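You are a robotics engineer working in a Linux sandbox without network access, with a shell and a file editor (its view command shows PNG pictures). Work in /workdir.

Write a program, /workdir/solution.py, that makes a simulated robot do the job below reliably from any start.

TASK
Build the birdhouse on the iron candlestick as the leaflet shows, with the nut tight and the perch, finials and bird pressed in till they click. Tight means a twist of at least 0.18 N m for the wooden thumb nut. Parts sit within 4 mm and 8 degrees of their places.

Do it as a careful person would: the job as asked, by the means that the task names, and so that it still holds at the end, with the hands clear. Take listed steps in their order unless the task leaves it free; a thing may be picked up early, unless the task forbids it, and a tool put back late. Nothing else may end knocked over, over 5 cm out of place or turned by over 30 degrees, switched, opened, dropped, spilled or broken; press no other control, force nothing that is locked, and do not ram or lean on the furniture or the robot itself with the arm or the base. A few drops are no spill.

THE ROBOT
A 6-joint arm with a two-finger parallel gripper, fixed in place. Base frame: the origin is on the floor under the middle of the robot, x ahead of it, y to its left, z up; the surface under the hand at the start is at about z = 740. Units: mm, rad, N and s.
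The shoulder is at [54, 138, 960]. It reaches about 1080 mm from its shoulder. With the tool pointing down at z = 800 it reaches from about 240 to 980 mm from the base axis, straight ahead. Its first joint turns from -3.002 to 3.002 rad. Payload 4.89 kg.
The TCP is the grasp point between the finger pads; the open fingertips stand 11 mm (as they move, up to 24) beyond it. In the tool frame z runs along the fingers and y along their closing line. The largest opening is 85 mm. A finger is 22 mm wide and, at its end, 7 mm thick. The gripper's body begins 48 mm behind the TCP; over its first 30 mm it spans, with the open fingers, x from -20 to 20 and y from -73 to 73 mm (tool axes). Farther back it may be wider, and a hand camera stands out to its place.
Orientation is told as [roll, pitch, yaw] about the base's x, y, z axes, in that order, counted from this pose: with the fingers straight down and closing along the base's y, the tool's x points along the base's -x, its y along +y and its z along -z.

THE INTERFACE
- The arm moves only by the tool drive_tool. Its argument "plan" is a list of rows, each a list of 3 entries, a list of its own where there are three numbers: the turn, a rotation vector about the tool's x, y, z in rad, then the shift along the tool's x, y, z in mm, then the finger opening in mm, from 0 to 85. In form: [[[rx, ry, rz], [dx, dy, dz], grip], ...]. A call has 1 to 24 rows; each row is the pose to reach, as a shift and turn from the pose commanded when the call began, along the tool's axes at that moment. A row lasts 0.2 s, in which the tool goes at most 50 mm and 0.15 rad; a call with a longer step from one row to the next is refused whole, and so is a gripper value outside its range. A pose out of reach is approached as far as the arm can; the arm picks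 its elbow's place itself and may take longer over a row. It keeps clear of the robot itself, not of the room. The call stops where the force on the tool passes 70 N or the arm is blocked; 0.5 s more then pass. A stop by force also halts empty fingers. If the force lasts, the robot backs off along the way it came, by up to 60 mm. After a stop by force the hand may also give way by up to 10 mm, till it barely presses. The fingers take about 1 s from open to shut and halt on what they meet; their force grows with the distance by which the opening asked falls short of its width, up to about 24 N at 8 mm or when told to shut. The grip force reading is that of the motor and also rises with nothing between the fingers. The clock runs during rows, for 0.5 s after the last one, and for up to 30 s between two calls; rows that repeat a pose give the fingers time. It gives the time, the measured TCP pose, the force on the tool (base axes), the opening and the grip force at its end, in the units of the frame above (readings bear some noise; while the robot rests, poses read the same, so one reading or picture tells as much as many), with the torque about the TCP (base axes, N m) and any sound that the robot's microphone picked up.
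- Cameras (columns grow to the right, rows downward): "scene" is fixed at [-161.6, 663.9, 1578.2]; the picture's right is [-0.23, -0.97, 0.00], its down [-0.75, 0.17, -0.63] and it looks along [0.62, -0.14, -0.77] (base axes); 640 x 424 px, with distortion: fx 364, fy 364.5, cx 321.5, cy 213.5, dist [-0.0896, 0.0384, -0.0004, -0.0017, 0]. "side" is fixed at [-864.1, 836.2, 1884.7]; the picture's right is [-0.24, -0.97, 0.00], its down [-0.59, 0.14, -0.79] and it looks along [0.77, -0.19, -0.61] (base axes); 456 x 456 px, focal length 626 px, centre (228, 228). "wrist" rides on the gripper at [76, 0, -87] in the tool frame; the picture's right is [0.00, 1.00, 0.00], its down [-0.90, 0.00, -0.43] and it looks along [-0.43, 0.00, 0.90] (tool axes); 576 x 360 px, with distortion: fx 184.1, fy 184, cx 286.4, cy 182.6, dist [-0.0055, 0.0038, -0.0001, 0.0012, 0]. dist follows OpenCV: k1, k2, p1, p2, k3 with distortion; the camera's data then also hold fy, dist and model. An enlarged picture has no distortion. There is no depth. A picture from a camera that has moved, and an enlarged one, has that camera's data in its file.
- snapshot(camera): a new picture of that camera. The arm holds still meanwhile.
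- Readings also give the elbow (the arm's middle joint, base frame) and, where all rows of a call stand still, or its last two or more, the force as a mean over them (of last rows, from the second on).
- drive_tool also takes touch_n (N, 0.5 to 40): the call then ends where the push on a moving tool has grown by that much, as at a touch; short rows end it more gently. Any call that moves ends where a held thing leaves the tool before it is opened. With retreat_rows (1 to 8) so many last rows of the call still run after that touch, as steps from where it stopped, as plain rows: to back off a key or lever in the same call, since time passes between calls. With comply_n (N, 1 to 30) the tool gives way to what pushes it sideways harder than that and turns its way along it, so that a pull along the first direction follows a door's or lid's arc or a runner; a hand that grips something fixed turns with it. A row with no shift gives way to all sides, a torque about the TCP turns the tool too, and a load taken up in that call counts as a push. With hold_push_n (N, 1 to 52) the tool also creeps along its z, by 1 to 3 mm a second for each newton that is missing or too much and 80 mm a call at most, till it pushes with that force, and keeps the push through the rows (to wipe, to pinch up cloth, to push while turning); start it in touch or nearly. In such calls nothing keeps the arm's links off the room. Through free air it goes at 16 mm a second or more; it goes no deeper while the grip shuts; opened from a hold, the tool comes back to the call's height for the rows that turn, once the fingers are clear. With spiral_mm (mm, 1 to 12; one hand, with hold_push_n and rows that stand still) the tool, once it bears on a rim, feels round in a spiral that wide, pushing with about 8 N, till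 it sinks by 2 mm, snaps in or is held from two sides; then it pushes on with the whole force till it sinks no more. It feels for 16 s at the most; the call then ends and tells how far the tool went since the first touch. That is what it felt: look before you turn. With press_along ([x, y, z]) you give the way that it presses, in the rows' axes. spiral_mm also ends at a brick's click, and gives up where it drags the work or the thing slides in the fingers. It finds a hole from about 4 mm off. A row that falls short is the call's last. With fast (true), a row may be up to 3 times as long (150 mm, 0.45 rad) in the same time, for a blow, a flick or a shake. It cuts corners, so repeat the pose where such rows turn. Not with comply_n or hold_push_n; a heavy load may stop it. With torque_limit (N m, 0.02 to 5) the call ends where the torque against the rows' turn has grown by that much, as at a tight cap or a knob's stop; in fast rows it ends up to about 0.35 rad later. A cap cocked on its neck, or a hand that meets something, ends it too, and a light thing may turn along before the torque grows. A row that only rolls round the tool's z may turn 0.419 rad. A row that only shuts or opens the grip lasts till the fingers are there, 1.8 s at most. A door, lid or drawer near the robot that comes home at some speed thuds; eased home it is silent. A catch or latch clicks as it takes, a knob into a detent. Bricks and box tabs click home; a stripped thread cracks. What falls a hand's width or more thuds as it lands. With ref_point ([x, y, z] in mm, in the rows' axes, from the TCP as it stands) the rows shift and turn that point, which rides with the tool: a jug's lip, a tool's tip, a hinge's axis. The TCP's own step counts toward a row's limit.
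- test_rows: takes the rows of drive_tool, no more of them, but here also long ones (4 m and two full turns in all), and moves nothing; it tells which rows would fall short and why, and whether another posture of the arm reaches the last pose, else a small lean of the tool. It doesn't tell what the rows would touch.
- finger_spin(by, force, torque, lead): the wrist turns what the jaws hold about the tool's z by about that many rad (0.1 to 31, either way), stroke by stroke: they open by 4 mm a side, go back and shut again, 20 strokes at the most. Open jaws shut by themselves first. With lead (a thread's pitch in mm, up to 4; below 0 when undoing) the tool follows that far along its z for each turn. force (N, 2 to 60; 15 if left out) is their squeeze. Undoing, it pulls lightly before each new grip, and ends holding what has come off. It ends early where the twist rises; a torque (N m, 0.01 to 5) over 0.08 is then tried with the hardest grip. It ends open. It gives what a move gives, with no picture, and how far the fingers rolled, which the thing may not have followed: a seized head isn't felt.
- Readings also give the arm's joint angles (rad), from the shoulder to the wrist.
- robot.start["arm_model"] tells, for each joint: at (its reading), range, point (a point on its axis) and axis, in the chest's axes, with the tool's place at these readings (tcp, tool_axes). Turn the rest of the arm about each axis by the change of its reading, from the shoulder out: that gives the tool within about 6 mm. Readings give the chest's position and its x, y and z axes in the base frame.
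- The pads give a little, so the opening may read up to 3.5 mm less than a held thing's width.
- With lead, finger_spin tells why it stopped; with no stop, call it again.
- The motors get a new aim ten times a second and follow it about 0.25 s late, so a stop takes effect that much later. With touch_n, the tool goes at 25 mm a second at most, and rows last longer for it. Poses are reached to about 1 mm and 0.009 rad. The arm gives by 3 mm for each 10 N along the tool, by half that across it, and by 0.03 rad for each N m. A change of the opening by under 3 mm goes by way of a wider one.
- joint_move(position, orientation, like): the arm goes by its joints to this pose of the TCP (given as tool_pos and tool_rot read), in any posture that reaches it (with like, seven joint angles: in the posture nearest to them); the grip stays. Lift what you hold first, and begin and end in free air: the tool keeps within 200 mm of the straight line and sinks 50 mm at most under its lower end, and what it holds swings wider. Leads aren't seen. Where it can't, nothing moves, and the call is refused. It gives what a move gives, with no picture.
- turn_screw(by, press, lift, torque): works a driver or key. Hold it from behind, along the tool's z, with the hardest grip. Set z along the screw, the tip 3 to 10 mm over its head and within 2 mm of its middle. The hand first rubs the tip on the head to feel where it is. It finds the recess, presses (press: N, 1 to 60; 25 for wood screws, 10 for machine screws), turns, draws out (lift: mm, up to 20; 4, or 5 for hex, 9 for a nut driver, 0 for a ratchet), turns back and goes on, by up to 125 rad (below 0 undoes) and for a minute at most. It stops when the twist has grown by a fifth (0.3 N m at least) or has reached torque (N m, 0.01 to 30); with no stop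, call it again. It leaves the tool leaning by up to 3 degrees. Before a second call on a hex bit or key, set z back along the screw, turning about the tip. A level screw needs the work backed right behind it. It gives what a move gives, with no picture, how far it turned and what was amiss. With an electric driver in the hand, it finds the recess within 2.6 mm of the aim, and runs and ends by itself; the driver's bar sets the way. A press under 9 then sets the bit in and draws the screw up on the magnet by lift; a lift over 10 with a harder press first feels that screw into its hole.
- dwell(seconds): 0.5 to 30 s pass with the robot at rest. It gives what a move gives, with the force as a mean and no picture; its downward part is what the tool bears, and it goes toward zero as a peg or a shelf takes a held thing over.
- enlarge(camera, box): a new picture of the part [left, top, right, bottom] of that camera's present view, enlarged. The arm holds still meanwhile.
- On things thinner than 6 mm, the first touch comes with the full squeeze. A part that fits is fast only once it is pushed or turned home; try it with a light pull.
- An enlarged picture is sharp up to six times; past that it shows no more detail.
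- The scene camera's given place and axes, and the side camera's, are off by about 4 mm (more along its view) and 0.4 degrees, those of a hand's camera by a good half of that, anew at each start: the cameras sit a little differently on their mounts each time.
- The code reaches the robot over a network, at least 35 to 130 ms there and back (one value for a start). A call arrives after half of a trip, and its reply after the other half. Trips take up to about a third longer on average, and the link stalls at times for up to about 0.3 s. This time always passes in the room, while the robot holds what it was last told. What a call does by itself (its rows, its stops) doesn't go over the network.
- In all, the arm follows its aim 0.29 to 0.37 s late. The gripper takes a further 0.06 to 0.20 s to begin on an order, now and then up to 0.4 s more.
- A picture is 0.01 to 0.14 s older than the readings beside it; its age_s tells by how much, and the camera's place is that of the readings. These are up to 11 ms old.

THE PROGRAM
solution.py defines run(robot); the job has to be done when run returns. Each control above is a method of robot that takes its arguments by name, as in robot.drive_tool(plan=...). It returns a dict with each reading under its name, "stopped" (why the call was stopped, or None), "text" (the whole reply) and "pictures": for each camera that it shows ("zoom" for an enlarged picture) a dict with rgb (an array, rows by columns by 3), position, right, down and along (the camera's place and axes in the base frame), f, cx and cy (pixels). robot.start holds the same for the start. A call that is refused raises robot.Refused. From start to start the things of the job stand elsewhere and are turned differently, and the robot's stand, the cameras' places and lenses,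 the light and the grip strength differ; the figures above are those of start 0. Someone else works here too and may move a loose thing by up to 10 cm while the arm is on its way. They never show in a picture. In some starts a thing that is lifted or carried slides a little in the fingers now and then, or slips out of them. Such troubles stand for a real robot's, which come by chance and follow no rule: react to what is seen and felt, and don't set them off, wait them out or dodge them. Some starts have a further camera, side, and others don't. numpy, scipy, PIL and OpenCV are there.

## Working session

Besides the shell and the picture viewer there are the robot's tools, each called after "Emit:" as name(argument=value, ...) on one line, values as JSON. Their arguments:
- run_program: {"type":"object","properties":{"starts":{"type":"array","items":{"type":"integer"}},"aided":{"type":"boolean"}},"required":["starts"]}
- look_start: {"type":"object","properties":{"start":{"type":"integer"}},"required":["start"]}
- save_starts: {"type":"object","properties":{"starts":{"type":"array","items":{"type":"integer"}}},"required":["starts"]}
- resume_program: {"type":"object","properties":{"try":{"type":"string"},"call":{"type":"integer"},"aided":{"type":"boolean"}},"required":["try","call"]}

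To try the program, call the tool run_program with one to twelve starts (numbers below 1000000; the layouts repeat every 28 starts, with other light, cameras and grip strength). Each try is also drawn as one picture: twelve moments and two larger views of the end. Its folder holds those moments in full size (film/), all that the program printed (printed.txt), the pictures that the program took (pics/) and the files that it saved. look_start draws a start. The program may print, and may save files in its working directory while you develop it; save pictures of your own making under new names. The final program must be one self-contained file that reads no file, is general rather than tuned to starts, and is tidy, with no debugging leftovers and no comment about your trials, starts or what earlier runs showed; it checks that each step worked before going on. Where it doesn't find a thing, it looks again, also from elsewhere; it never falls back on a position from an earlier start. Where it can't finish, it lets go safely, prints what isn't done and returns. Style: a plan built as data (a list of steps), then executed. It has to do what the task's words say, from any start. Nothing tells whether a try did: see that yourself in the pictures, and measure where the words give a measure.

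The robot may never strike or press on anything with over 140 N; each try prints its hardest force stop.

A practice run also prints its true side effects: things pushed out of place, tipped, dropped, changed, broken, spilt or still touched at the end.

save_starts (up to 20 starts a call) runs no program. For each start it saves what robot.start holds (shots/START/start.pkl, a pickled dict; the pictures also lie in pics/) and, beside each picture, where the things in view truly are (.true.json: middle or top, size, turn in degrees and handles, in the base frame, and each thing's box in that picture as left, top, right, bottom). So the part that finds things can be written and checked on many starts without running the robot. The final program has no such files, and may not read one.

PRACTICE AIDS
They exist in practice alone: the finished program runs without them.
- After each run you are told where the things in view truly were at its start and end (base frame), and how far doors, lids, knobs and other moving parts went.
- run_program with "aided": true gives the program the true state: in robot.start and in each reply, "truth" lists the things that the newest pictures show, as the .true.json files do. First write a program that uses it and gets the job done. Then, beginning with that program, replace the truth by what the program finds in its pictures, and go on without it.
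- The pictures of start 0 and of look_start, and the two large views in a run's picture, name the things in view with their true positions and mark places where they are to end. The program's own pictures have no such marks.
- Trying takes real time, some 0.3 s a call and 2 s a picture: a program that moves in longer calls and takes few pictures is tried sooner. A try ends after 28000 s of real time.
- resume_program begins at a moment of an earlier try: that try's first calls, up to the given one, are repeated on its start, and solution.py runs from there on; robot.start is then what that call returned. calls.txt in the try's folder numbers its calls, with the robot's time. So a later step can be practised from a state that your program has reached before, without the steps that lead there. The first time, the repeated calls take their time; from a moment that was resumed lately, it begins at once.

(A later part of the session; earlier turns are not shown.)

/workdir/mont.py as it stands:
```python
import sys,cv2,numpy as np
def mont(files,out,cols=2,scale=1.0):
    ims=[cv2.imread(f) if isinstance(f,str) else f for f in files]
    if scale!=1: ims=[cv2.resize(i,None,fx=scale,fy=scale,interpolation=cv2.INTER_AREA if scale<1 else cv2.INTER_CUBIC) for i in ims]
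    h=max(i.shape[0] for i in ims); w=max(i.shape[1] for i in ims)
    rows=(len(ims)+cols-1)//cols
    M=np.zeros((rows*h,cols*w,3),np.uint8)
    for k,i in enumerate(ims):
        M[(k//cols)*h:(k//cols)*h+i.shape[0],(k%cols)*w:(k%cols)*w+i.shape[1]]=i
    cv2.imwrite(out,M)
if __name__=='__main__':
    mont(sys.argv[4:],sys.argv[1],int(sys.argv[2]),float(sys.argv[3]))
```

```bash
cd /workdir; cat src/e_plan.py
```

```text
# ---------------------------------------------------------------- the plan

@dataclass(eq=False)
class Spot:
    """A place for a part: on which thing (None: the table) and where on it.

    The part slides in by the depth along its own z, and may lean about its x by the play while it does.
    """
    base: str | None
    pose: Pose
    depth: float = 0.0
    play: float = 0.0


@dataclass(eq=False)
class Step:
    label: str
    shape: Shape
    spot: Spot
    finish: str = "set"


NUT_SPOT = Spot("floor", at(), STUD_Z - SEAT_Z)
PLAN = [
    Step("the floor on the candlestick", FLOOR, Spot("candlestick", at(z=SEAT_Z), 21)),
    Step("the nut", NUT, NUT_SPOT, "screw"),
    Step("the back gable", BACK_GABLE, Spot("floor", at(0, GABLE_Y, 0, 180), 11, 3)),
    Step("the front gable", FRONT_GABLE, Spot("floor", at(0, -GABLE_Y), 11, 3)),
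    *[Step("a side wall", WALL, Spot("floor", at(x, 0, 0, 90), 66)) for x in (WALL_X, -WALL_X)],
    Step("the perch", PERCH, Spot("front gable", at(0, -6, PERCH_Z) @ turn("x", 90), 11), "click"),
    *[Step("a picket", PICKET, Spot("floor", at(x, PICKET_Y, -11), 11, 3)) for x in PICKET_XS],
    Step("the roof", ROOF, Spot("floor", at(z=56.4), 16)),
    *[Step("a finial", FINIAL, Spot("roof", at(0, y, RIDGE_Z), 11), "click") for y in (FINIAL_Y, -FINIAL_Y)],
    Step("the bird", BIRD, Spot("roof", at(z=RIDGE_Z), 11), "click"),
]

# Where each part stands in its rack or tray.
HOMES = {name: Spot(group[0][0], pose, 14 if shape is WALL else 11, 0 if group[0][1] is TRAY else 3)
         for group in GROUPS for name, shape, pose in group[1:]}


# ---------------------------------------------------------------- grasps

@dataclass(eq=False)
class Grasp:
    """The tool's pose in a part's frame, the width held, and how much less it is liked than the best."""
    tool: Pose
    width: float
    cost: float = 0.0
    shallow: bool = False


def pinches(point, beyond, width, tilts=(0,), leans=(0,), yaw=0, cost=0.0):
    """Grasps whose fingertips pass a point of the part by some way, with the hand either way round.

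    Untilted, the fingers point down and close along y, turned by the yaw. The hand tilts about the closing line
    and leans across it.
    """
    return [Grasp(at(*point, yaw) @ turn("y", tilt) @ turn("x", lean) @ at(z=fingertip(width) - beyond, yaw=flip) @ DOWN,
                  width, cost + (tilt / 35) ** 2 + abs(lean) / 8)
            for tilt in tilts for lean in leans for flip in (0, 180)]


def edge_pinches(point, thickness, tilts, leans):
    """Grasps on the rim of a board with the hand leaning: so shallow that the board wedges without turning."""
    grasps = []
    for tilt, lean in itertools.product(tilts, leans):
        a = math.radians(abs(lean))
        depth = thickness * max(0.58, math.tan(a + 0.08))
        middle = np.array(point) + turn("y", tilt) @ (-Z * depth / 2)
        grasps += pinches(middle, (depth * math.cos(a) - thickness * math.sin(a)) / 2,
                          thickness * math.cos(a) + depth * math.sin(a), [tilt], [lean], cost=3 + (lean / 20) ** 2)
    return [replace(grasp, shallow=True) for grasp in grasps]


def low_pinches(point, up, closing, width, tilts=(-58, -45, -32, 32, 45, 58)):
    """Grasps for a part that lies with one of its directions up: the pads reach down to a point and no farther."""
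    frame, grasps = Pose(point, np.c_[np.cross(closing, up), closing, up]), []
    for grasp in pinches((0, 0, 0), 0, width, tilts, cost=2):
        corners = grasp.tool @ np.concatenate(pads(width))
        lowest = corners[corners[:, 2] < corners[:, 2].min() + 0.3].mean(0)
        grasps.append(replace(grasp, tool=frame @ grasp.tool.moved(-lowest)))
    return grasps


def both(*angles):
    return sorted({s * a for a in angles for s in (-1, 1)})


GABLE_GRASPS = [
    *pinches((0, 0, 107), 11, 12, both(0, 15, 30, 45)),
    *[g for s in (-1, 1) for g in pinches((s * 18, 0, 84), 6, 12, (s * 15, s * 30, s * 45), cost=1)],
    *[g for s in (-1, 1) for g in pinches((s * 26, 0, 80), 4, 12, (s * 60, s * 68, s * 76), cost=1)],
    *edge_pinches((0, 0, PEAK_Z), 12, both(0, 20, 40), both(5, 10, 15, 20, 25, 30, 35)),
    *[g for x in (-WALL_X, WALL_X) for g in low_pinches((x, 6.8, 45), Y, X, 23)],
    *low_pinches((0, 4, -10), -Y, X, 50, both(0, 32, 45, 58))]
GRASPS = {
    FLOOR: [*pinches((0, -63.2, 8), 5.5, 40, yaw=90), *pinches((0, -63.2, 8), 2, 40, both(15, 30), yaw=90, cost=1),
            *pinches((0, -63.2, 8), 5.5, 16.5, cost=1)],
    NUT: [*pinches((0, 0, 9), 6, 34), *pinches((0, 0, 9), 1.5, 34, both(35, 45, 55, 125, 135, 145), cost=2)],
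    BACK_GABLE: GABLE_GRASPS,
    FRONT_GABLE: GABLE_GRASPS,
    WALL: [*[g for x in (-15, 0, 15) for g in pinches((x, 0, 66), 10, 6, both(0, 12, 24, 36), cost=abs(x) / 20)],
           *edge_pinches((0, 0, 77), 6, [0], both(5, 10, 15, 20, 25)),
           *low_pinches((0, -1.2, 52), Y, X, 70.6)],
    PERCH: [*pinches((0, 0, 33.2), 8, 16, (30, 38, 45)), *low_pinches((-6, 0, 31), X, Y, 16)],
    PICKET: [*pinches((0, 0, 36), 8, 6), *pinches((0, 0, 35), 4, 6, both(15, 25, 35)),
             *pinches((0, 0, 34), 1.5, 6, both(45, 55)), *pinches((0, 0, 29), 0, 14, both(50, 60), yaw=90),
             *low_pinches((0, -1.2, 32), Y, X, 14), *low_pinches((-4.5, 0, 32), X, Y, 6)],
    ROOF: [*pinches((0, 0, 83), 9, 19, both(0, 15, 30), yaw=90),
           *[g for y in (-35, 35) for g in pinches((0, y, 83), 3, 19, both(45, 58), yaw=90, cost=2)]],
    FINIAL: [*pinches((0, 0, 17), 9, 17, both(0, 12, 24, 36)), *low_pinches((-6.5, 0, 16), X, Y, 17)],
    BIRD: [*pinches((1.7, 0, 20.8), 9, 23, both(0, 15, 30), both(0, 8, 16)),
           *[g for s in (-1, 1) for g in low_pinches((-1.5, -7 * s, 30), s * Y, X, 63)]],
}


@functools.cache
def grasps_of(shape):
    """The grasps of a part at which the hand touches it with the pads alone, the best first."""
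    part = Thing("part", shape, Pose())
    return sorted((g for g in GRASPS[shape] if hand_at(g.tool, g.width + 4).gap(part, 1) > 0.5), key=lambda g: g.cost)


# ---------------------------------------------------------------- keeping clear

APPROACH_GAP, RELEASE_GAP, LINK_RADIUS = 16.0, 7.0, 62.0
SLOT_COST, TABLE_COST = 6.0, 14.0


def back_off(tool, distance):
    """The pose that far back along the fingers, drawn in as far as the arm's reach demands."""
    return drawn_in(tool @ at(z=-distance))


def posture_cost(tool):
    """Prefers a wrist far from its stop, the camera uppermost, and fingers that point away from the robot."""
    if tool.R[2, 2] > 0.2 or not reachable(tool):
        return math.inf
    joints, slack = joints_for(tool)
    return ((joints[5] / 3) ** 4 + max(0, -tool.R[2, 0]) + max(0, 1 - slack / 12)
            + 0.5 * math.hypot(*tool.R[:2, 2]) - 0.5 * tool.R[:, 2] @ outward(tool.p))


@dataclass
class Stance:
    """How a part stands in a spot while it is held: how it leans, and which of its like sides is which."""
    cost: float
    lean: Pose = None
    same: Pose = None


@dataclass
class Move:
    """With which grasp and stance to pick a part up, and where to take it."""
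    cost: float
    grasp: Grasp = None
    stance: Stance = None
    spot: Spot = None


class Scene:
    """Where the things on the table are, and how the hand can move among them."""

    def __init__(self, table):
        self.table, self.things, self.spots, self.area = table, {}, dict(HOMES), None

    def others(self, *things):
        names = {thing.name for thing in things if thing}
        return [t for t in self.things.values() if t.name not in names]

    def carrier(self, thing):
        spot = self.spots.get(thing.name)
        return self.carrier(self.things[spot.base]) if spot and spot.base else thing

    def group(self, thing):
        """All that stands together with a thing, the carrier first."""
        carrier = self.carrier(thing)
        return [carrier] + [t for t in self.others(carrier) if self.carrier(t) is carrier]

    def pose_of(self, spot):
        return self.things[spot.base].pose @ spot.pose if spot.base else spot.pose

    def way_out(self, spot, lean):
        return (self.pose_of(spot) @ lean).R[:, 2] if spot.depth else Z

    def free_place(self, part):
        """The roomiest point of the table amid the kit that the hand reaches with ease."""
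        corners = np.concatenate([t.pose @ t.shape.points[::5] for t in self.others(part)])[:, :2]
        points = np.random.default_rng(0).dirichlet(np.full(len(self.area), 0.3), 600) @ self.area
        return np.r_[max(points, key=lambda p: np.linalg.norm(corners - p, axis=1).min()
                         - max(0, abs(polar(p)[0] - 620) - 80)), self.table]

    def room(self, tool, opening, obstacles, far, load=None):
        """The least room, up to far, round the hand, the arm's wrist and a load: (shape, pose in the hand)."""
        bodies = [hand_at(tool, opening)] + ([Thing("load", load[0], tool @ load[1])] if load else [])
        links = arm_at(joints_for(tool)[0])[1]
        gaps = [far, links[:, 2].min() - self.table - LINK_RADIUS]
        gaps += [body.corners()[:, 2].min() - self.table for body in bodies]
        for thing in obstacles:
            gaps += [body.gap(thing, far) for body in bodies]
            gaps.append(thing.shape.distance(thing.pose.inverse() @ links, far + LINK_RADIUS) - LINK_RADIUS)
        return min(gaps)

    def crowding(self, part, out, tool, width, opening, least):
        """How cramped it is to come to a part, grasp it and draw it out, or the reverse."""
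        if not reachable(tool.moved(out)):
            return math.inf
        others, room = self.others(part), 6.0
        for pose, size, obstacles in ((tool, width, others), (tool, opening, others), (tool.moved(out), width, others),
                                      (back_off(tool, 20), opening, [part, *others])):
            room = self.room(pose, size, obstacles, room)
            if room < least:
                return math.inf
        return (6 - room) / 3

    def stance(self, part, spot, grasp, gap, least=1.5):
        """The best way for a part to stand in a spot with the hand on it."""
        pose, ways = self.pose_of(spot), []
        for lean in both(0, 0 if grasp.shallow else spot.play):
            for same in SYMMETRIES[part.shape]:
                tool = pose @ turn("x", lean) @ same @ grasp.tool
                askew = spot is NUT_SPOT and (tool.R[2, 2] > -0.998 or math.dist(tool.p[:2], pose.p[:2]) > 2.5)
                ways.append(Stance(math.inf if askew else posture_cost(tool) + abs(lean) / 5, turn("x", lean), same))
        best = Stance(math.inf)
        for way in sorted(ways, key=lambda w: w.cost):
            if way.cost < best.cost - 0.1:
                standing = Thing(part.name, part.shape, pose @ way.lean @ way.same)
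                way.cost += self.crowding(standing, self.way_out(spot, way.lean) * (spot.depth + 4),
                                          standing.pose @ grasp.tool, grasp.width, min(85, grasp.width + gap), least)
                best = min(best, way, key=lambda w: w.cost)
        return best

    def stations(self, part):
        """Vacant spots where a part can stand while the hand changes its grasp: slots first, then the table."""
        kinds = {FRONT_GABLE, BACK_GABLE} if part.shape in (FRONT_GABLE, BACK_GABLE) else {part.shape}
        spots = [HOMES[name] for group in GROUPS for name, shape, _ in group[1:] if shape in kinds]
        if len(kinds) > 1:
            spots += [step.spot for step in PLAN if step.shape in kinds]
            spots += [replace(spot, pose=spot.pose @ at(yaw=180)) for spot in spots]
        spots = [s for s in spots if all(math.dist(t.pose.p, self.pose_of(s).p) > 10 for t in self.others(part))]
        if len(kinds) > 1 or part.name not in HOMES:
            place = self.free_place(part)
            spots += [Spot(None, at(*place, yaw) @ rest) for rest in rests(part.shape) for yaw in range(0, 360, 45)]
        return spots

    def source(self, part):
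        """The spot that a part is in, just as it stands."""
        return replace(self.spots.get(part.name) or Spot(None, None), base=None, pose=part.pose)

    def next_move(self, part, goal):
        """The first move of the cheapest chain that takes a part to its goal, by way of stations if need be."""
        stance = functools.cache(functools.partial(self.stance, part))

        def best_move(here, there, limit):
            best = Move(limit)
            for grasp in itertools.takewhile(lambda g: g.cost < best.cost - 0.1, grasps_of(part.shape)):
                pick = stance(here, grasp, APPROACH_GAP)
                if grasp.cost + pick.cost < best.cost:
                    cost = grasp.cost + pick.cost + stance(there, grasp, RELEASE_GAP).cost
                    best = min(best, Move(cost, grasp, pick, there), key=lambda move: move.cost)
            return best

        reached, waiting = {self.source(part): (0.0, None)}, [goal, *self.stations(part)]
        while reached:
            here = min(reached, key=lambda spot: reached[spot][0])
            total, first = reached.pop(here)
            if here is goal:
                return first
            waiting = [spot for spot in waiting if spot is not here]
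            for there in waiting:
                base = total + (0 if there is goal else SLOT_COST if there.base else TABLE_COST)
                move = best_move(here, there, min(reached.get(s, [math.inf])[0] for s in (there, goal)) - base)
                if move.grasp:
                    reached[there] = (base + move.cost, first or move)
        raise Trouble(f"the hand cannot get at the {part.name}")

    def route(self, start, goal, opening, obstacles, load):
        """The lowest way from one tool pose to another that keeps well clear: up, across and down."""
        ends = [(pose, self.room(pose, opening, obstacles, 25, load)) for pose in (start, goal)]
        best = (-math.inf, None)
        for height in max(start.p[2], goal.p[2]) + np.arange(0, 330, 30):
            up, down = rise(start, height), [goal, *rise(goal, height)][::-1]
            legs, spare = [up, swing((up or [start])[-1], down[0]), down[1:]], 0.0
            for pose in itertools.chain(*legs):
                wanted = min(25, *(room - 1 + 0.2 * np.linalg.norm(pose.p - end.p) for end, room in ends))
                spare = min(spare, self.room(pose, opening, obstacles, wanted, load) - wanted)
                if spare < best[0]:
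                    break
            best = max(best, (spare, legs), key=lambda b: b[0])
            if spare > -0.1:
                break
        if best[0] < -12:
            raise Trouble("there is no clear way for the hand")
        return best[1]
```

```bash
cd /workdir; cat src/f_build.py; cat dev/harness.py dev/log.py dev/off.py
```

```text
# ---------------------------------------------------------------- building

SURE, FAIR = 0.52, 0.38
OVERVIEWS = ((0, 750), (0, 600), (18, 700), (-18, 700), (10, 880), (-10, 880))
SCANS = ((0, -10, 0), (50, -20, 0), (-50, -20, 0), (0, -10, 45), (0, -10, -45), (0, 15, 0))
NUDGES = ((0, 0), (0, 0), (1.3, 0), (-1.3, 0), (0, 1.3), (0, -1.3), (2.6, 0), (-2.6, 0), (0, 2.6), (0, -2.6))
ATTEMPTS = 16


class Builder:
    def __init__(self, robot):
        self.robot, self.arm, self.scene = robot, Arm(robot), Scene(TABLE_Z)
        self.held, self.grasp, self.held_width, self.lost, self.built = None, None, 0.0, None, {}
        camera = robot.start["pictures"]["scene"]
        position, along = np.array(camera["position"]), np.array(camera["along"])
        self.bearing = polar(position + along * (TABLE_Z - position[2]) / along[2])[1]

    # -- going about

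    def load(self):
        return self.held and (self.held.shape, self.grasp.tool.inverse())

    def go(self, poses, stride, **options):
        """Follows the poses, minding the part in the hand. Returns whether the hand was stopped."""
        stopped = self.arm.follow(poses, stride, **options)
        if self.held:
            self.held.pose = self.arm.tool @ self.grasp.tool.inverse()
            if self.arm.opening < max(2, self.held_width - 7) or "left the tool" in (stopped or ""):
                self.held, self.lost = None, self.held
                raise Trouble(f"the {self.lost.name} slipped out")
        return bool(stopped)

    def obstacles(self):
        return self.scene.others(self.held, self.lost)

    def is_clear(self, tool, room):
        return reachable(tool) and self.scene.room(tool, self.arm.grip, self.obstacles(), room, self.load()) >= room

    def travel(self, goal):
        opening = max(self.arm.opening, self.arm.grip)
        for leg in self.scene.route(self.arm.aim, goal, opening, self.obstacles(), self.load()):
            if leg and self.go(leg, 30 if self.held else 45):
                raise Trouble("the hand was stopped on its way")

    # -- finding things

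    def look(self, things, margin=12.0):
        self.arm.rest()
        if self.held:
            self.held.pose = self.arm.tool @ self.grasp.tool.inverse()
        return self.arm.look(np.concatenate([t.corners() for t in things]), margin)

    def table_point(self, radius, aside=0.0):
        return at(*SHOULDER[:2], self.scene.table, self.bearing + aside) @ (X * radius)

    def overview(self, aside, radius):
        self.travel(viewpoint(self.table_point(radius, aside), 660, self.bearing + aside, -20, 15))
        self.arm.rest()
        return self.arm.panorama()

    def scans(self, middle, radius):
        """Views of a round patch of the table, each from elsewhere."""
        patch = Thing("patch", Shape([lathe((radius, 0), (radius, 30))]), at(*middle[:2], self.scene.table))
        for yaw, tilt, aside in SCANS:
            pose = drawn_in(viewpoint(patch.pose.p, 200 + radius, polar(middle)[1] + yaw, tilt, 20, aside))
            for pose in (p for p in (pose, *rise(pose, pose.p[2] + 150)) if self.is_clear(p, 30)):
                self.travel(pose)
                yield self.look([patch], 0)
                break

    def match(self, things, views, spread, reach, start=Pose(), frame=None):
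        """Fits things to views from a first guess at their motion. Returns how well they fit, and the motion."""
        def moved(motion):
            return [Thing(t.name, t.shape, motion @ t.pose) for t in things]

        others = self.scene.others(self.lost, *things)
        motion, quality = fit(moved(start), views, others, start @ (frame or things[0].pose), spread, reach)
        if things != [self.held]:
            quality *= math.sqrt(np.mean([view.coloured(moved(motion @ start), others) for view in views]))
        return quality, motion @ start

    def adopt(self, things, matches, least=FAIR):
        """Moves the things as the best of the matches says, if that is good enough."""
        score, motion = max(matches, key=lambda m: m[0], default=(0, None))
        if score >= least:
            for thing in things:
                thing.pose = motion @ thing.pose
        return score >= least

    def search(self, things, view, region, spread=ON_TABLE, least=FAIR):
        """Looks for things in a round region of the table."""
        trials = guesses(view, things, self.scene.others(self.lost, *things), region)
        return self.adopt(things, [self.match(things, [view], spread, 5, m) for m in [Pose(), *trials]], least)

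    def survey(self):
        """Finds the kit on the table."""
        missing = [[Thing(name, shape, at(z=TABLE_Z) @ pose) for name, shape, pose in group] for group in GROUPS]
        for aside, radius in OVERVIEWS:
            view = self.overview(aside, radius)
            for group in list(missing):
                region = (self.table_point(800), 520)
                if group[0].shape is LEAFLET and "wall rack" in self.scene.things:
                    region = (self.scene.things["wall rack"].pose.p + 150 * outward(region[0]), 250)
                if self.search(group, view, region, ROUGHLY_ON_TABLE):
                    self.scene.things.update({t.name: t for t in group})
                    missing.remove(group)
            if not missing:
                self.scene.area = np.array([t.middle()[:2] for t in self.scene.others() if t.shape is not LEAFLET])
                return view
        raise Trouble("could not find the " + ", ".join(group[0].name for group in missing))

    def calibrate(self, overview):
        """Learns how the camera sits on the hand, and the table's height, from several views of the floor."""
        floor, views = self.scene.things["floor"], []
        for yaw, tilt, aside in (-70, 0, -20), (0, -28, 0), (0, 0, 25), (70, 0, 20):
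            self.travel(viewpoint(floor.middle(), 270, polar(floor.pose.p)[1] + yaw, tilt, 10, aside))
            views.append(self.look([floor], 20))
        fingers = Thing("hand", Shape(pads(self.arm.opening)), self.arm.tool)
        correction, floor.pose = calibrate(floor, views, self.arm.look(fingers.corners(), 8), fingers)
        self.arm.mount, overview.camera = self.arm.mount @ correction, overview.camera @ correction
        self.scene.table = (floor.pose @ (-12 * Z))[2]
        for group in GROUPS[1:]:
            things = [self.scene.things[name] for name, _, _ in group]
            level = at(*things[0].pose.p[:2], self.scene.table, things[0].pose.yaw())
            for thing, (_, _, pose) in zip(things, group):
                thing.pose = level @ pose
            self.adopt(things, [self.match(things, [overview], ON_TABLE, 7)])

    def locate(self, thing, reach=8):
        """Makes sure of where a thing and all that stands with it are. Returns whether they are where they were."""
        things, before = self.scene.group(thing), thing.pose
        frame = Pose(things[0].middle())
        view, region = self.look(things, 20), (frame.p, things[0].shape.radius + 120)
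        if not (self.adopt(things, [self.match(things, [view], ON_TABLE, reach, frame=frame)], SURE)
                or self.search(things, view, region)):
            if not any(self.search(things, view, region) for view in self.scans(*region)):
                raise Trouble(f"the {things[0].name} is not to be found")
            return False
        return misplacement(thing, before)[0] < 12

    def inspect(self):
        """Finds how the part sits in the fingers."""
        part, view = self.held, self.look([self.held], 15)
        frame, loose = self.arm.tool @ at(z=15), (4, 1, 4, 6 if self.grasp.shallow else 1.5, 8, 3)
        matches = [self.match([part], [view], (0.4, 0.4, 0.3, 1, 1, 1), 1.5, frame=frame)]
        slides = [Pose()]
        if matches[0][0] < SURE + 0.1:
            slides += [frame @ turn("y", a) @ frame.inverse() @ at(z=-z) for a in both(0, 12, 24) for z in (0, 8)][1:]
            slides += [frame @ turn("x", a) @ frame.inverse() for a in both(5, 10, 16) if self.grasp.shallow]
        matches += [(score - 0.08, motion) for score, motion in
                    (self.match([part], [view], loose, 5, slide, frame) for slide in slides)]
        if not self.adopt([part], matches):
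            raise Trouble(f"the {part.name} cannot be made out in the fingers")
        self.grasp = replace(self.grasp, tool=part.pose.inverse() @ self.arm.tool)

    def shown_from(self, tool, things):
        """How much of the things' edges the camera would see past the hand and its load."""
        view = self.arm.preview(tool)
        others = [*self.obstacles(), Thing("load", self.held.shape, tool @ self.grasp.tool.inverse())]
        return sum(t.shape.weight[view.shown(t, others)].sum() for t in things)

    def lookout(self, things, tool):
        """A clear pose above a tool pose, or near it, from which the things show."""
        poses = [drawn_in(tool.moved(Z * up)) for up in (45, 90)]
        poses += [drawn_in(tool.moved(at(yaw=a) @ (aside, 0, up))) for aside, up in ((100, 45), (160, 90))
                  for a in range(0, 360, 45)]
        best = (0, tool)
        for pose in (p for p in poses if self.is_clear(p, 15)):
            best = max(best, (self.shown_from(pose, things) if things else math.inf, pose), key=lambda b: b[0])
            if best[0] > 150:
                break
        return best[1]

    # -- handling parts

    def pick(self, part, move):
        """Grasps a part and draws it out of its spot."""
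        arm, grasp, stance = self.arm, move.grasp, move.stance
        opening = arm.grip = min(85, grasp.width + APPROACH_GAP)

        def tool():
            return part.pose @ stance.lean @ stance.same @ grasp.tool

        self.travel(back_off(tool(), 65))
        planned = tool()
        if not self.locate(part) or (planned.inverse() @ tool()).angle() > 8:
            raise Trouble(f"the {part.name} has been moved")
        self.go([back_off(tool(), 40), back_off(tool(), 18)], 20)
        planned, blocked = tool(), self.go([tool()], 5, touch_n=6)
        if not blocked:
            seen = self.adopt([part], [self.match([part], [self.look([part])], (1.5, 1.5, 0.3, 2, 1, 1.5), 3)])
            blocked = not seen or math.dist(tool().p, planned.p) > 5
        for _ in range(3):
            if not blocked and math.dist(tool().p, arm.tool.p) > 1:
                self.go([tool()], 5)
        if not blocked:
            arm.set_grip(0)
        if blocked or not -4.5 < arm.opening - grasp.width < 2.5:
            self.withdraw(opening)
            raise Trouble(f"the {part.name} could not be grasped")
        source, offset = self.scene.source(part), (tool().inverse() @ arm.tool).p * (1, 0, 1)
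        self.held, self.held_width = part, arm.opening
        self.grasp = replace(grasp, tool=stance.same @ grasp.tool @ Pose(offset))
        self.scene.spots.pop(part.name, None)
        out = arm.aim.moved(self.scene.way_out(source, stance.lean) * (source.depth + 4))
        self.go([out, drawn_in(out.moved(Z * 8))], 6)

    def withdraw(self, opening, distance=60):
        self.held = None
        self.arm.set_grip(opening)
        self.go([back_off(self.arm.aim, d) for d in (20, distance)], 15)

    def line_up(self, spots):
        """Carries the part to just before the first of the spots that suits the grasp as it is.

        Returns that spot and the part's pose in it.
        """
        scene, part = self.scene, self.held

        def choose():
            for spot in itertools.chain(spots, scene.stations(part)):
                stance = scene.stance(part, spot, self.grasp, RELEASE_GAP, 0.3)
                if stance.lean:
                    goal = scene.pose_of(spot) @ stance.lean @ stance.same
                    out = scene.way_out(spot, stance.lean)
                    return spot, goal, out, drawn_in((goal @ self.grasp.tool).moved(out * (spot.depth + 14)))
            raise Trouble(f"the {part.name} sits askew in the fingers")

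        spot, goal, out, hover = choose()
        for _ in range(5):
            base, was = scene.things.get(spot.base), hover
            things = scene.group(base) if base else []
            self.travel(self.lookout(things, hover))
            self.inspect()
            if not base or self.locate(base, 6):
                spot, goal, out, hover = choose()
                if math.dist(hover.p, was.p) < 30:
                    self.travel(hover)
                    self.inspect()
                    if base and self.shown_from(hover, things) > 100:
                        self.refine(base)
                    was = hover
                    spot, goal, out, hover = choose()
                    if math.dist(hover.p, was.p) < 8:
                        return spot, goal, out
            spot, goal, out, hover = choose()
        raise Trouble(f"the {part.name} could not be lined up")

    def refine(self, base):
        """Corrects the pose of what a part is about to go into; a gable or the roof has some play of its own."""
        things = self.scene.group(base)
        view = self.look(things)
        self.adopt(things, [self.match(things, [view], (2, 2, 0.3, 0.1, 0.1, 1), 3)], SURE)
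        if base.shape in (FRONT_GABLE, ROOF):
            self.adopt([base], [self.match([base], [self.look([base])], (1, 1, 0.3, 1.5, 0.5, 1), 2)], SURE)

    def insert(self, spot, goal, out, enough=2.0):
        """Slides the part into its spot by touch, trying again a little aside where it lands on the rim."""
        for nudge in NUDGES:
            def tool(height):
                return (goal @ at(*nudge) @ self.grasp.tool).moved(out * height)

            self.go([tool(spot.depth + 3)], 8)
            self.go([tool(-2)], 2 if spot.depth < 30 else 4, touch_n=6)
            left = (self.held.pose.p - goal.p) @ out
            if left < enough:
                return
            self.go([self.arm.aim.moved(out * (spot.depth + 4 - left))], 6)
            self.inspect()
        raise Trouble(f"the {self.held.name} does not go in")

    def set(self, spot, goal, out):
        self.insert(spot, goal, out)

    def screw(self, spot, goal, out):
        """Sets the nut on the stud and spins it tight."""
        tool = (goal @ self.grasp.tool).moved(out * spot.depth)
        self.go([tool.moved(out * 4)], 8)
        self.go([tool.moved(-out * 4)], 2, touch_n=4)
        nut, self.held = self.held, None
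        for _ in range(5):
            self.arm.spin(by=31, force=15, torque=0.25, lead=1.25)
            if self.arm.reply["stopped"]:
                break
        nut.pose = self.arm.tool @ self.grasp.tool.inverse()
        if "torque" not in (self.arm.reply["stopped"] or "") or (nut.pose.p - goal.p) @ out > 3:
            self.lost = nut
            self.withdraw(self.arm.opening)
            raise Trouble("the nut does not come tight")

    def click(self, spot, goal, out):
        """Sets a peg in its hole and presses, harder and harder, till it clicks."""
        self.arm.heard = ""
        self.insert(spot, goal, out, spot.depth - 4)
        for _ in range(12):
            if "snap" in self.arm.heard or "click" in self.arm.heard:
                return
            if self.arm.force @ out > (35 if out[2] > 0.5 else 9):
                break
            self.go([self.arm.aim.moved(-out * 2)], 1)
        raise Trouble(f"the {self.held.name} does not click")

    def check(self, part, spot):
        """Looks whether the part sits in its spot."""
        goal = part.pose = self.scene.pose_of(spot)
        self.scene.spots[part.name] = spot
        spread = (2, 2, 1, 0.1, 0.1, 0.1) if part.shape is NUT else (2, 2, 1, 2, 2, 2)
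        seen = self.adopt([part], [self.match([part], [self.look([part])], spread, 3)])
        shift, angle = misplacement(part, goal)
        return seen and shift < 3.5 and angle < 7

    def do(self, step):
        scene = self.scene
        if step.shape is FLOOR:
            self.face_robot(scene.things[step.spot.base])
        part = min((t for t in scene.others(*self.built.values()) if t.shape is step.shape),
                   key=lambda t: polar(t.pose.p)[0])
        spots, last = [step.spot], None
        for _ in range(ATTEMPTS):
            if self.lost:
                raise Trouble(f"the {part.name} is lost")
            try:
                if not self.held:
                    move = scene.next_move(part, step.spot)
                    self.pick(part, move)
                    spots = [move.spot, step.spot]
                spot, goal, out = self.line_up(spots)
                getattr(self, step.finish if spot is step.spot else "set")(spot, goal, out)
                self.withdraw(min(85, max(self.arm.grip, self.grasp.width + RELEASE_GAP)))
                if not self.check(part, spot) and (spot is not step.spot or step.finish == "set"):
                    self.lost = part
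                    raise Trouble(f"the {part.name} does not sit right")
                if spot is step.spot:
                    self.built[step] = part
                    return
            except Trouble as trouble:
                last, spots = trouble, []
        raise last or Trouble(f"the {part.name} could not be put in place")

    def face_robot(self, candlestick):
        """Of the four ways that the house can sit on the square boss, chooses the one with its front to the robot."""
        candlestick.pose = max((candlestick.pose @ at(yaw=a) for a in (0, 90, 180, 270)),
                               key=lambda pose: pose.R[:, 1] @ outward(pose.p))


def run(robot):
    builder = Builder(robot)
    builder.calibrate(builder.survey())
    for step in PLAN:
        builder.do(step)
    builder.go(rise(builder.arm.aim, builder.arm.aim.p[2] + 80), 30)


# ---- dev harness
import pickle as _pk, os as _os, time as _time
np.set_printoptions(precision=2, suppress=True, linewidth=170)
Pose.__repr__ = lambda s: f"<{s.p} {Rotation.from_matrix(s.R).as_euler('xyz', degrees=True)}>"
_N = [0]
def overlay(view, things, others=(), s=1.5, colour=(0, 255, 255)):
    im = cv2.resize(view.rgb[..., ::-1], None, fx=s, fy=s, interpolation=cv2.INTER_CUBIC)
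    for t in things:
        for uv in view.project(t.pose @ t.shape.points[view.shown(t, [*others, *things])]):
            cv2.circle(im, tuple(np.round(((uv + .5) * s - .5) * 16).astype(int)), 14, colour, -1, cv2.LINE_AA, 4)
    return im
def show(view, things, others=(), tag=''):
    _N[0] += 1
    cv2.imwrite(f'v{_N[0]:03d}_{tag.replace(" ", "_")}.jpg', overlay(view, things, others), [1, 88])
def say(arm, tag=''):
    r = arm.reply
    extra = {k: v for k, v in r.items() if k not in ('stopped', 'time_s', 'tool_pos', 'tool_rot', 'force', 'torque', 'grip_width', 'gripper_force', 'joint angles', 'elbow', 'chest position', 'chest axes', 'text', 'pictures', 'truth', 'arm_model') and not k.startswith(('joints allow', 'stopped in'))}
    print(tag, '| t', r['time_s'], arm.tool @ DOWN.inverse(), 'F', arm.force, 'T', r.get('torque'), 'w', arm.opening, 'gf', r.get('gripper_force'), 'stop', (r['stopped'] or '')[:75], extra or '')
def scene_view(arm, point, size=250, cam='scene'):
    c = arm.robot.start['pictures'][cam] if cam in arm.robot.start['pictures'] else None
    U, _, V = np.linalg.svd(np.array([c['right'], c['down'], c['along']], float).T); P = Pose(c['position'], U @ V)
    l = P.inverse() @ np.asarray(point, float); uv = l[:2] / l[2]
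    if 'dist' in c: r2 = uv @ uv; uv = uv * (1 + c['dist'][0] * r2 + c['dist'][1] * r2 * r2)
    uv = uv * c['f'] + [c['cx'], c['cy']]; wh = np.array(c['rgb'].shape[1::-1], float); h = wh / 2 * min(1, max(1 / 6, size * c['f'] / l[2] / wh[1]))
    uv = np.clip(uv, h, wh - h)
    p = arm.robot.enlarge(camera=cam, box=[float(v) for v in np.r_[uv - h, uv + h]])['pictures']['zoom']
    U, _, V = np.linalg.svd(np.array([p['right'], p['down'], p['along']], float).T)
    return View(p['rgb'], p['f'], (p['cx'] - .5, p['cy'] - .5), Pose(p['position'], U @ V), Thing('none', NUT, at()))
def seeds(start):
    """group poses from the saved truth of a layout"""
    import json, glob
    T = {}
    for f in glob.glob(f'/workdir/shots/{start % 28}/pics/*.true.json'):
        for t in json.load(open(f))['things']: T[(t['name'], tuple(t['centre']))] = t
    T = list(T.values()); z = 740.4
    def all_(n): return [t for t in T if n in t['name']]
    def P(t): return at(*t['centre'][:2], z, t['yaw'])
    def mean(ts): return at(*np.mean([t['centre'][:2] for t in ts], 0), z, ts[0]['yaw'])
    G = {'floor': P(all_('floor')[0]) @ at(0, 22), 'candlestick': P(all_('candle')[0]), 'nut': P(all_('nut')[0]), 'roof': P(all_('roof')[0]),
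         'gable rack': mean(all_('gable')) @ at(0, -2.5), 'wall rack': mean(all_('wall')), 'picket rack': mean(all_('picket'))}
    if all_('perch'): G['tray'] = P(all_('perch')[0]) @ at(24, 40)
    return {n: Thing(n, s, G[g[0][0]] @ p) for g in GROUPS if g[0][0] in G for n, s, p in g}
def which(robot):
    """layout number, from the truth of an aided run"""
    c = [t for t in robot.start['truth'] if 'candle' in t['name'] or 'roof' in t['name'] or 'floor' in t['name']][0]
    n = 'candlestick' if 'candle' in c['name'] else 'roof' if 'roof' in c['name'] else 'floor'
    return min(range(14), key=lambda s: np.linalg.norm(seeds(s)[n].middle()[:2] - c['centre'][:2]) + abs(seeds(s)[n].pose.yaw() - c['yaw']))
def dump(out, name='views.pkl'):
    _pk.dump({k: [(v.rgb, v.focal, v.centre, (v.camera.p, v.camera.R), (v.hand.pose.p, v.hand.pose.R)) for v in vs] for k, vs in out.items()}, open(name, 'wb'))


# ---- dev logging
import traceback as _tb, sys as _sys
_LOG = open('log.txt', 'w'); _CALLS = [0]; _T0 = _time.time()
def log(*a): print(*a, file=_LOG, flush=True)
class Spy:
    def __init__(s, r): s.r, s.start, s.Refused = r, r.start, r.Refused
    def __getattr__(s, n):
        def call(**k):
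            d = getattr(s.r, n)(**k); _CALLS[0] += 1
            if n not in ('enlarge', 'dwell') or d.get('heard'):
                o = {a: b for a, b in k.items() if a != 'plan'}
                log(f"    #{_CALLS[0]} t{d['time_s']} {n[:5]} {len(k.get('plan', []))} {o or ''} p{d['tool_pos']} F{d['force']} w{d['grip_width']}", (d['stopped'] or '')[:60], d.get('heard') or '', d['text'][-330:] if 'spiral_mm' in k else '')
            return d
        return call
def _pp(P): return ' '.join('%.1f' % v for v in P.p) + ' / ' + ' '.join('%.1f' % v for v in np.degrees(P.rotvec()))
def _wrap(cls, name, before=None, after=None):
    f = getattr(cls, name)
    def g(self, *a, **k):
        c = before(self, *a, **k) if before else None
        try: r = f(self, *a, **k)
        except Trouble as e:
            if not getattr(e, 'told', 0): e.told = 1; log('  !!', name, type(e).__name__, e); print(f'#{_CALLS[0]}', name, type(e).__name__, e)
            raise
        if after: after(self, r, c, *a, **k)
        return r
    setattr(cls, name, g)
_LAST = {}
def _m(self, r, c, things, views, *a, **k): _LAST['view'] = views[-1]
_wrap(Builder, 'match', after=_m)
def _ab(self, things, matches, least=FAIR): return things[0].pose
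def _aa(self, r, c, things, matches, least=FAIR):
    v = _LAST.get('view')
    if v is not None and v.rgb.shape[1] < 1000: show(v, things, self.scene.others(*things), _sys._getframe(2).f_code.co_name + '_' + things[0].name + ('' if r else '_FAIL'))
    log(f'  v{_N[0]} {_sys._getframe(2).f_code.co_name} {things[0].name}', 'ok' if r else 'FAIL', ' '.join('%.2f' % m[0] for m in matches[:8]), '|', _pp(c.inverse() @ things[0].pose))
_wrap(Builder, 'adopt', _ab, _aa)
_VIEWS = []
def _la(self, r, c, *a, **k):
    _pk.dump((r.rgb, r.focal, r.centre, (r.camera.p, r.camera.R), (r.hand.pose.p, r.hand.pose.R), self.arm.opening, _state(self)), open(f'w{_CALLS[0]:04d}.pkl', 'wb'))
def _state(b):
    t = lambda P: (P.p, P.R)
    return dict(W={n: t(x.pose) for n, x in b.scene.things.items()}, spots={n: s and (s.base, t(s.pose), s.depth, s.play) for n, s in b.scene.spots.items()}, table=b.scene.table, mount=t(b.arm.mount), aim=t(b.arm.aim), grip=b.arm.grip,
                held=b.held and b.held.name, lost=b.lost and b.lost.name, grasp=b.grasp and (t(b.grasp.tool), b.grasp.width, b.grasp.cost, b.grasp.shallow), width=b.held_width, built={PLAN.index(s): x.name for s, x in b.built.items()}, bearing=b.bearing, area=b.scene.area)
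def restore(b, st):
    shapes = {n: s for g in GROUPS for n, s, p in g}
    b.scene.things = {n: Thing(n, shapes[n], Pose(*p)) for n, p in st['W'].items()}
    b.scene.spots = {n: Spot(s[0], Pose(*s[1]), *s[2:]) for n, s in st['spots'].items() if s}
    b.scene.table, b.arm.mount, b.arm.aim, b.arm.grip, b.bearing, b.scene.area = st['table'], Pose(*st['mount']), Pose(*st['aim']), st['grip'], st['bearing'], st['area']
    T = b.scene.things
    b.held, b.lost, b.grasp, b.held_width, b.built = T.get(st['held']), T.get(st['lost']), st['grasp'] and Grasp(Pose(*st['grasp'][0]), *st['grasp'][1:]), st['width'], {PLAN[i]: T[n] for i, n in st['built'].items()}
_wrap(Builder, 'look', after=_la); _wrap(Builder, 'overview', after=_la)
def _sv(self, r, c): cv2.imwrite('survey.jpg', overlay(r, self.scene.others(), s=1)[::-1, ::-1])
_wrap(Builder, 'survey', after=_sv)
_wrap(Builder, 'calibrate', after=lambda self, r, c, *a: log('  mount', _pp(CAMERA_MOUNT.inverse() @ self.arm.mount), 'table %.1f' % self.scene.table))
def _pb(self, part, move):
    z, y = (part.pose @ move.stance.same @ move.grasp.tool).R[:, 2], (part.pose @ move.stance.same @ move.grasp.tool).R[:, 1]
    log(f'PICK {part.name} -> {move.spot.base} cost {move.cost:.1f} off {math.degrees(math.acos(-z[2])):.0f} lean {math.degrees(math.asin(y[2])):.0f} w{move.grasp.width:.0f} play {move.stance.lean.angle():.0f} real {_time.time() - _T0:.0f}')
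_wrap(Builder, 'pick', _pb)
for _n in ('screw', 'travel', 'inspect'): _wrap(Builder, _n)
_wrap(Builder, 'line_up', after=lambda self, r, c, *a: log('  lined up for', r[0].base))
_wrap(Builder, 'check', after=lambda self, r, c, part, spot: log('  check', r, '%.1f %.1f' % misplacement(part, self.scene.pose_of(spot))))
for _n in ('insert', 'click'): _wrap(Builder, _n, after=lambda self, r, c, spot, goal, *a: log('  left', _pp(goal.inverse() @ self.held.pose)))
_go = Builder.go
def _g(self, *a, **k):
    try: return _go(self, *a, **k)
    except Trouble as e:
        _pk.dump(_state(self), open(f'drop_{_CALLS[0]}.pkl', 'wb')); raise
Builder.go = _g
def _db(self, step): _pk.dump(_state(self), open(f'step{PLAN.index(step):02d}_{_CALLS[0]}.pkl', 'wb')); log('STEP', PLAN.index(step), 'call', _CALLS[0])
_wrap(Builder, 'do', _db)
_run = run
def run(robot):
    try: _run(Spy(robot))
    except Trouble as e: print('GAVE UP', e)
    except Exception: print(_tb.format_exc()[-700:])
    print('calls', _CALLS[0], 'real %.0f' % (_time.time() - _T0))
import glob,sys,pickle
sys.path.insert(0,'/workdir')
for f in sorted(glob.glob('/workdir/src/*.py'))+['/workdir/dev/harness.py']: exec(compile(open(f).read(),f,'exec'))
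from mont import mont
def load(path):
    D=pickle.load(open(path,'rb'))
    return {k:[View(r,f,c,Pose(*cam),hand_at(Pose(*h),85)) for r,f,c,cam,h in vs] for k,vs in D.items()}
def old(p):
    T=Pose(*p['tool']); return View(p['rgb'],p['f'],(p['cx']-.5,p['cy']-.5),T@CAMERA_MOUNT,hand_at(T,p['w']))

class _B: pass
SHAPES = {n: s for g in GROUPS for n, s, p in g}
def load_w(path):
    rgb, f, c, cam, h, opening, st = pickle.load(open(path, 'rb'))
    view = View(rgb, f, c, Pose(*cam), hand_at(Pose(*h), opening))
    things = {n: Thing(n, SHAPES[n], Pose(*p)) for n, p in st['W'].items()}
    return view, things, st
def scene_of(st):
    sc = Scene(st['table']); sc.things = {n: Thing(n, SHAPES[n], Pose(*p)) for n, p in st['W'].items()}
    sc.spots = {n: s and Spot(s[0], Pose(*s[1]), *s[2:]) for n, s in st['spots'].items()}
    return sc
```

```bash
cd /workdir; ls; ls tries 2>/dev/null | tail -30; ls start0/pics; ls shots | head -30
```

```text
__pycache__
dev
mk.sh
mont.py
pics
runs
shots
solution.py
src
start0
000_scene.json
000_scene.png
000_side.json
000_side.png
000_wrist.json
000_wrist.png
0
1
10
11
12
13
2
3
4
5
6
7
8
9
```

```bash
cd /workdir; ls runs; ls pics | head -80; grep -n -A40 "STEP 6 " runs/019_start2/log.txt | cut -c1-220 | head -70
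```

```text
002_start1
003_start0
004_start0
005_start0
006_start0
007_start0
008_start0
009_start0
010_start0
011_start0
012_start0
013_start0
014_start0
015_start0
016_start0
016_start1
016_start2
016_start3
016_start4
016_start5
017_start1
017_start10
017_start7
018_start1
018_start2
018_start3
019_start1
019_start2
019_start3
019_start5
019_start6
019_start7
019_start8
019_start9
214:STEP 6 call 228
215-PICK perch -> front gable cost 1.5 off 30 lean -0 w16 play 0 real 705
216-    #229 t474.1 drive 2  p[609.9, 602.1, 996.7] F[0.5, -0.2, -0.1] w32.0   
217-    #230 t477.4 drive 13  p[271.4, 716.6, 997.7] F[-0.7, 0.5, 0.6] w32.0   
218-    #231 t479.3 drive 6  p[270.9, 716.6, 866.1] F[1.1, 0.0, 0.5] w32.0   
219-  v47 locate tray ok 0.77 | 0.7 0.7 -0.0 / -0.0 -0.0 -0.2
220-    #234 t482.0 drive 4  p[251.3, 729.2, 825.5] F[0.1, 0.0, 0.1] w32.0   
221-    #235 t483.5 drive 4 {'touch_n': 6} p[243.7, 733.4, 809.9] F[0.3, -0.7, 0.6] w32.0   
222-  v48 pick perch ok 0.93 | -0.4 0.0 0.0 / -0.1 0.2 -0.0
223-    #238 t486.3 drive 1  p[243.7, 733.2, 809.9] F[1.3, 0.2, -0.4] w16.1   
224-    #239 t488.0 drive 5  p[243.5, 733.7, 832.5] F[1.0, -0.5, -0.2] w16.1   
225-    #240 t489.6 drive 4  p[243.7, 733.6, 918.1] F[0.7, -0.2, 0.2] w16.1   
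226-    #241 t494.3 drive 20  p[465.9, 565.0, 918.2] F[-0.1, -0.4, 0.5] w16.1   
227-  v49 inspect perch ok 0.99 0.91 | -0.1 -0.0 0.0 / 0.0 0.1 0.0
228-  v50 locate candlestick FAIL 0.48 | 0.0 0.0 0.0 / 0.0 0.0 0.0
229-  v51 search candlestick ok 0.49 0.16 0.13 0.15 0.07 0.10 0.08 | 1.1 0.3 -0.3 / 0.2 -0.0 -0.1
230-    #246 t500.2 drive 6  p[537.5, 493.5, 918.6] F[-0.7, -1.0, -0.1] w16.1   
231-    #247 t501.3 drive 2  p[536.3, 493.6, 872.0] F[0.3, 0.4, -0.7] w16.1   
232-  v52 inspect perch ok 0.98 0.90 | -0.1 0.1 0.0 / 0.1 0.1 -0.0
233-  v53 refine candlestick ok 0.67 | -0.9 0.5 0.1 / 0.1 0.0 0.2
234-  v54 refine front gable ok 0.89 | -0.1 0.8 0.5 / 0.3 0.0 0.3
235-  lined up for front gable
236-    #254 t506.2 drive 2  p[546.6, 501.1, 871.8] F[-0.3, 0.7, 0.6] w16.1   
237-    #255 t508.7 drive 9 {'touch_n': 6} p[560.5, 510.2, 871.7] F[-1.8, -1.3, -0.1] w16.1   
238-  left 0.0 -0.3 -2.2 / 0.0 -0.0 -0.0
239-    #256 t510.0 drive 3  p[561.4, 511.2, 871.6] F[-2.2, -1.7, -0.3] w16.1   
240-    #257 t511.3 drive 3  p[562.1, 511.7, 871.9] F[-4.6, -4.8, -0.4] w16.1   
241-    #258 t512.6 drive 3  p[563.1, 512.6, 872.3] F[-5.9, -4.4, 0.4] w16.1   
242-    #259 t514.0 drive 3  p[564.5, 513.1, 872.3] F[-6.5, -3.3, 1.5] w16.1   
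243-    #260 t515.3 drive 3  p[566.3, 514.5, 872.4] F[-6.4, -5.1, 2.1] w16.1   
244-    #261 t516.6 drive 3  p[568.4, 515.5, 872.4] F[-6.2, -5.4, 1.6] w16.1   
245-    #262 t517.9 drive 3  p[569.7, 516.7, 872.7] F[-6.7, -3.5, 1.1] w16.1   
246-    #263 t519.2 drive 3  p[570.8, 517.8, 872.7] F[-7.1, -4.6, 1.9] w16.1   
247-    #264 t520.5 drive 3  p[572.7, 518.4, 872.5] F[-6.5, -3.8, 2.6] w16.1   
248-    #265 t521.8 drive 3  p[574.7, 519.8, 872.8] F[-6.3, -4.5, 2.5] w16.1   
249-    #266 t523.1 drive 3  p[576.0, 520.9, 872.7] F[-7.1, -5.1, 2.6] w16.1   
250-    #267 t524.4 drive 3  p[577.8, 522.2, 872.8] F[-6.5, -4.3, 2.7] w16.1   
251-  !! click Trouble the perch does not click
252-  !! travel Trouble there is no clear way for the hand
253-  !! travel Trouble there is no clear way for the hand
254-  !! travel Trouble there is no clear way for the hand
```

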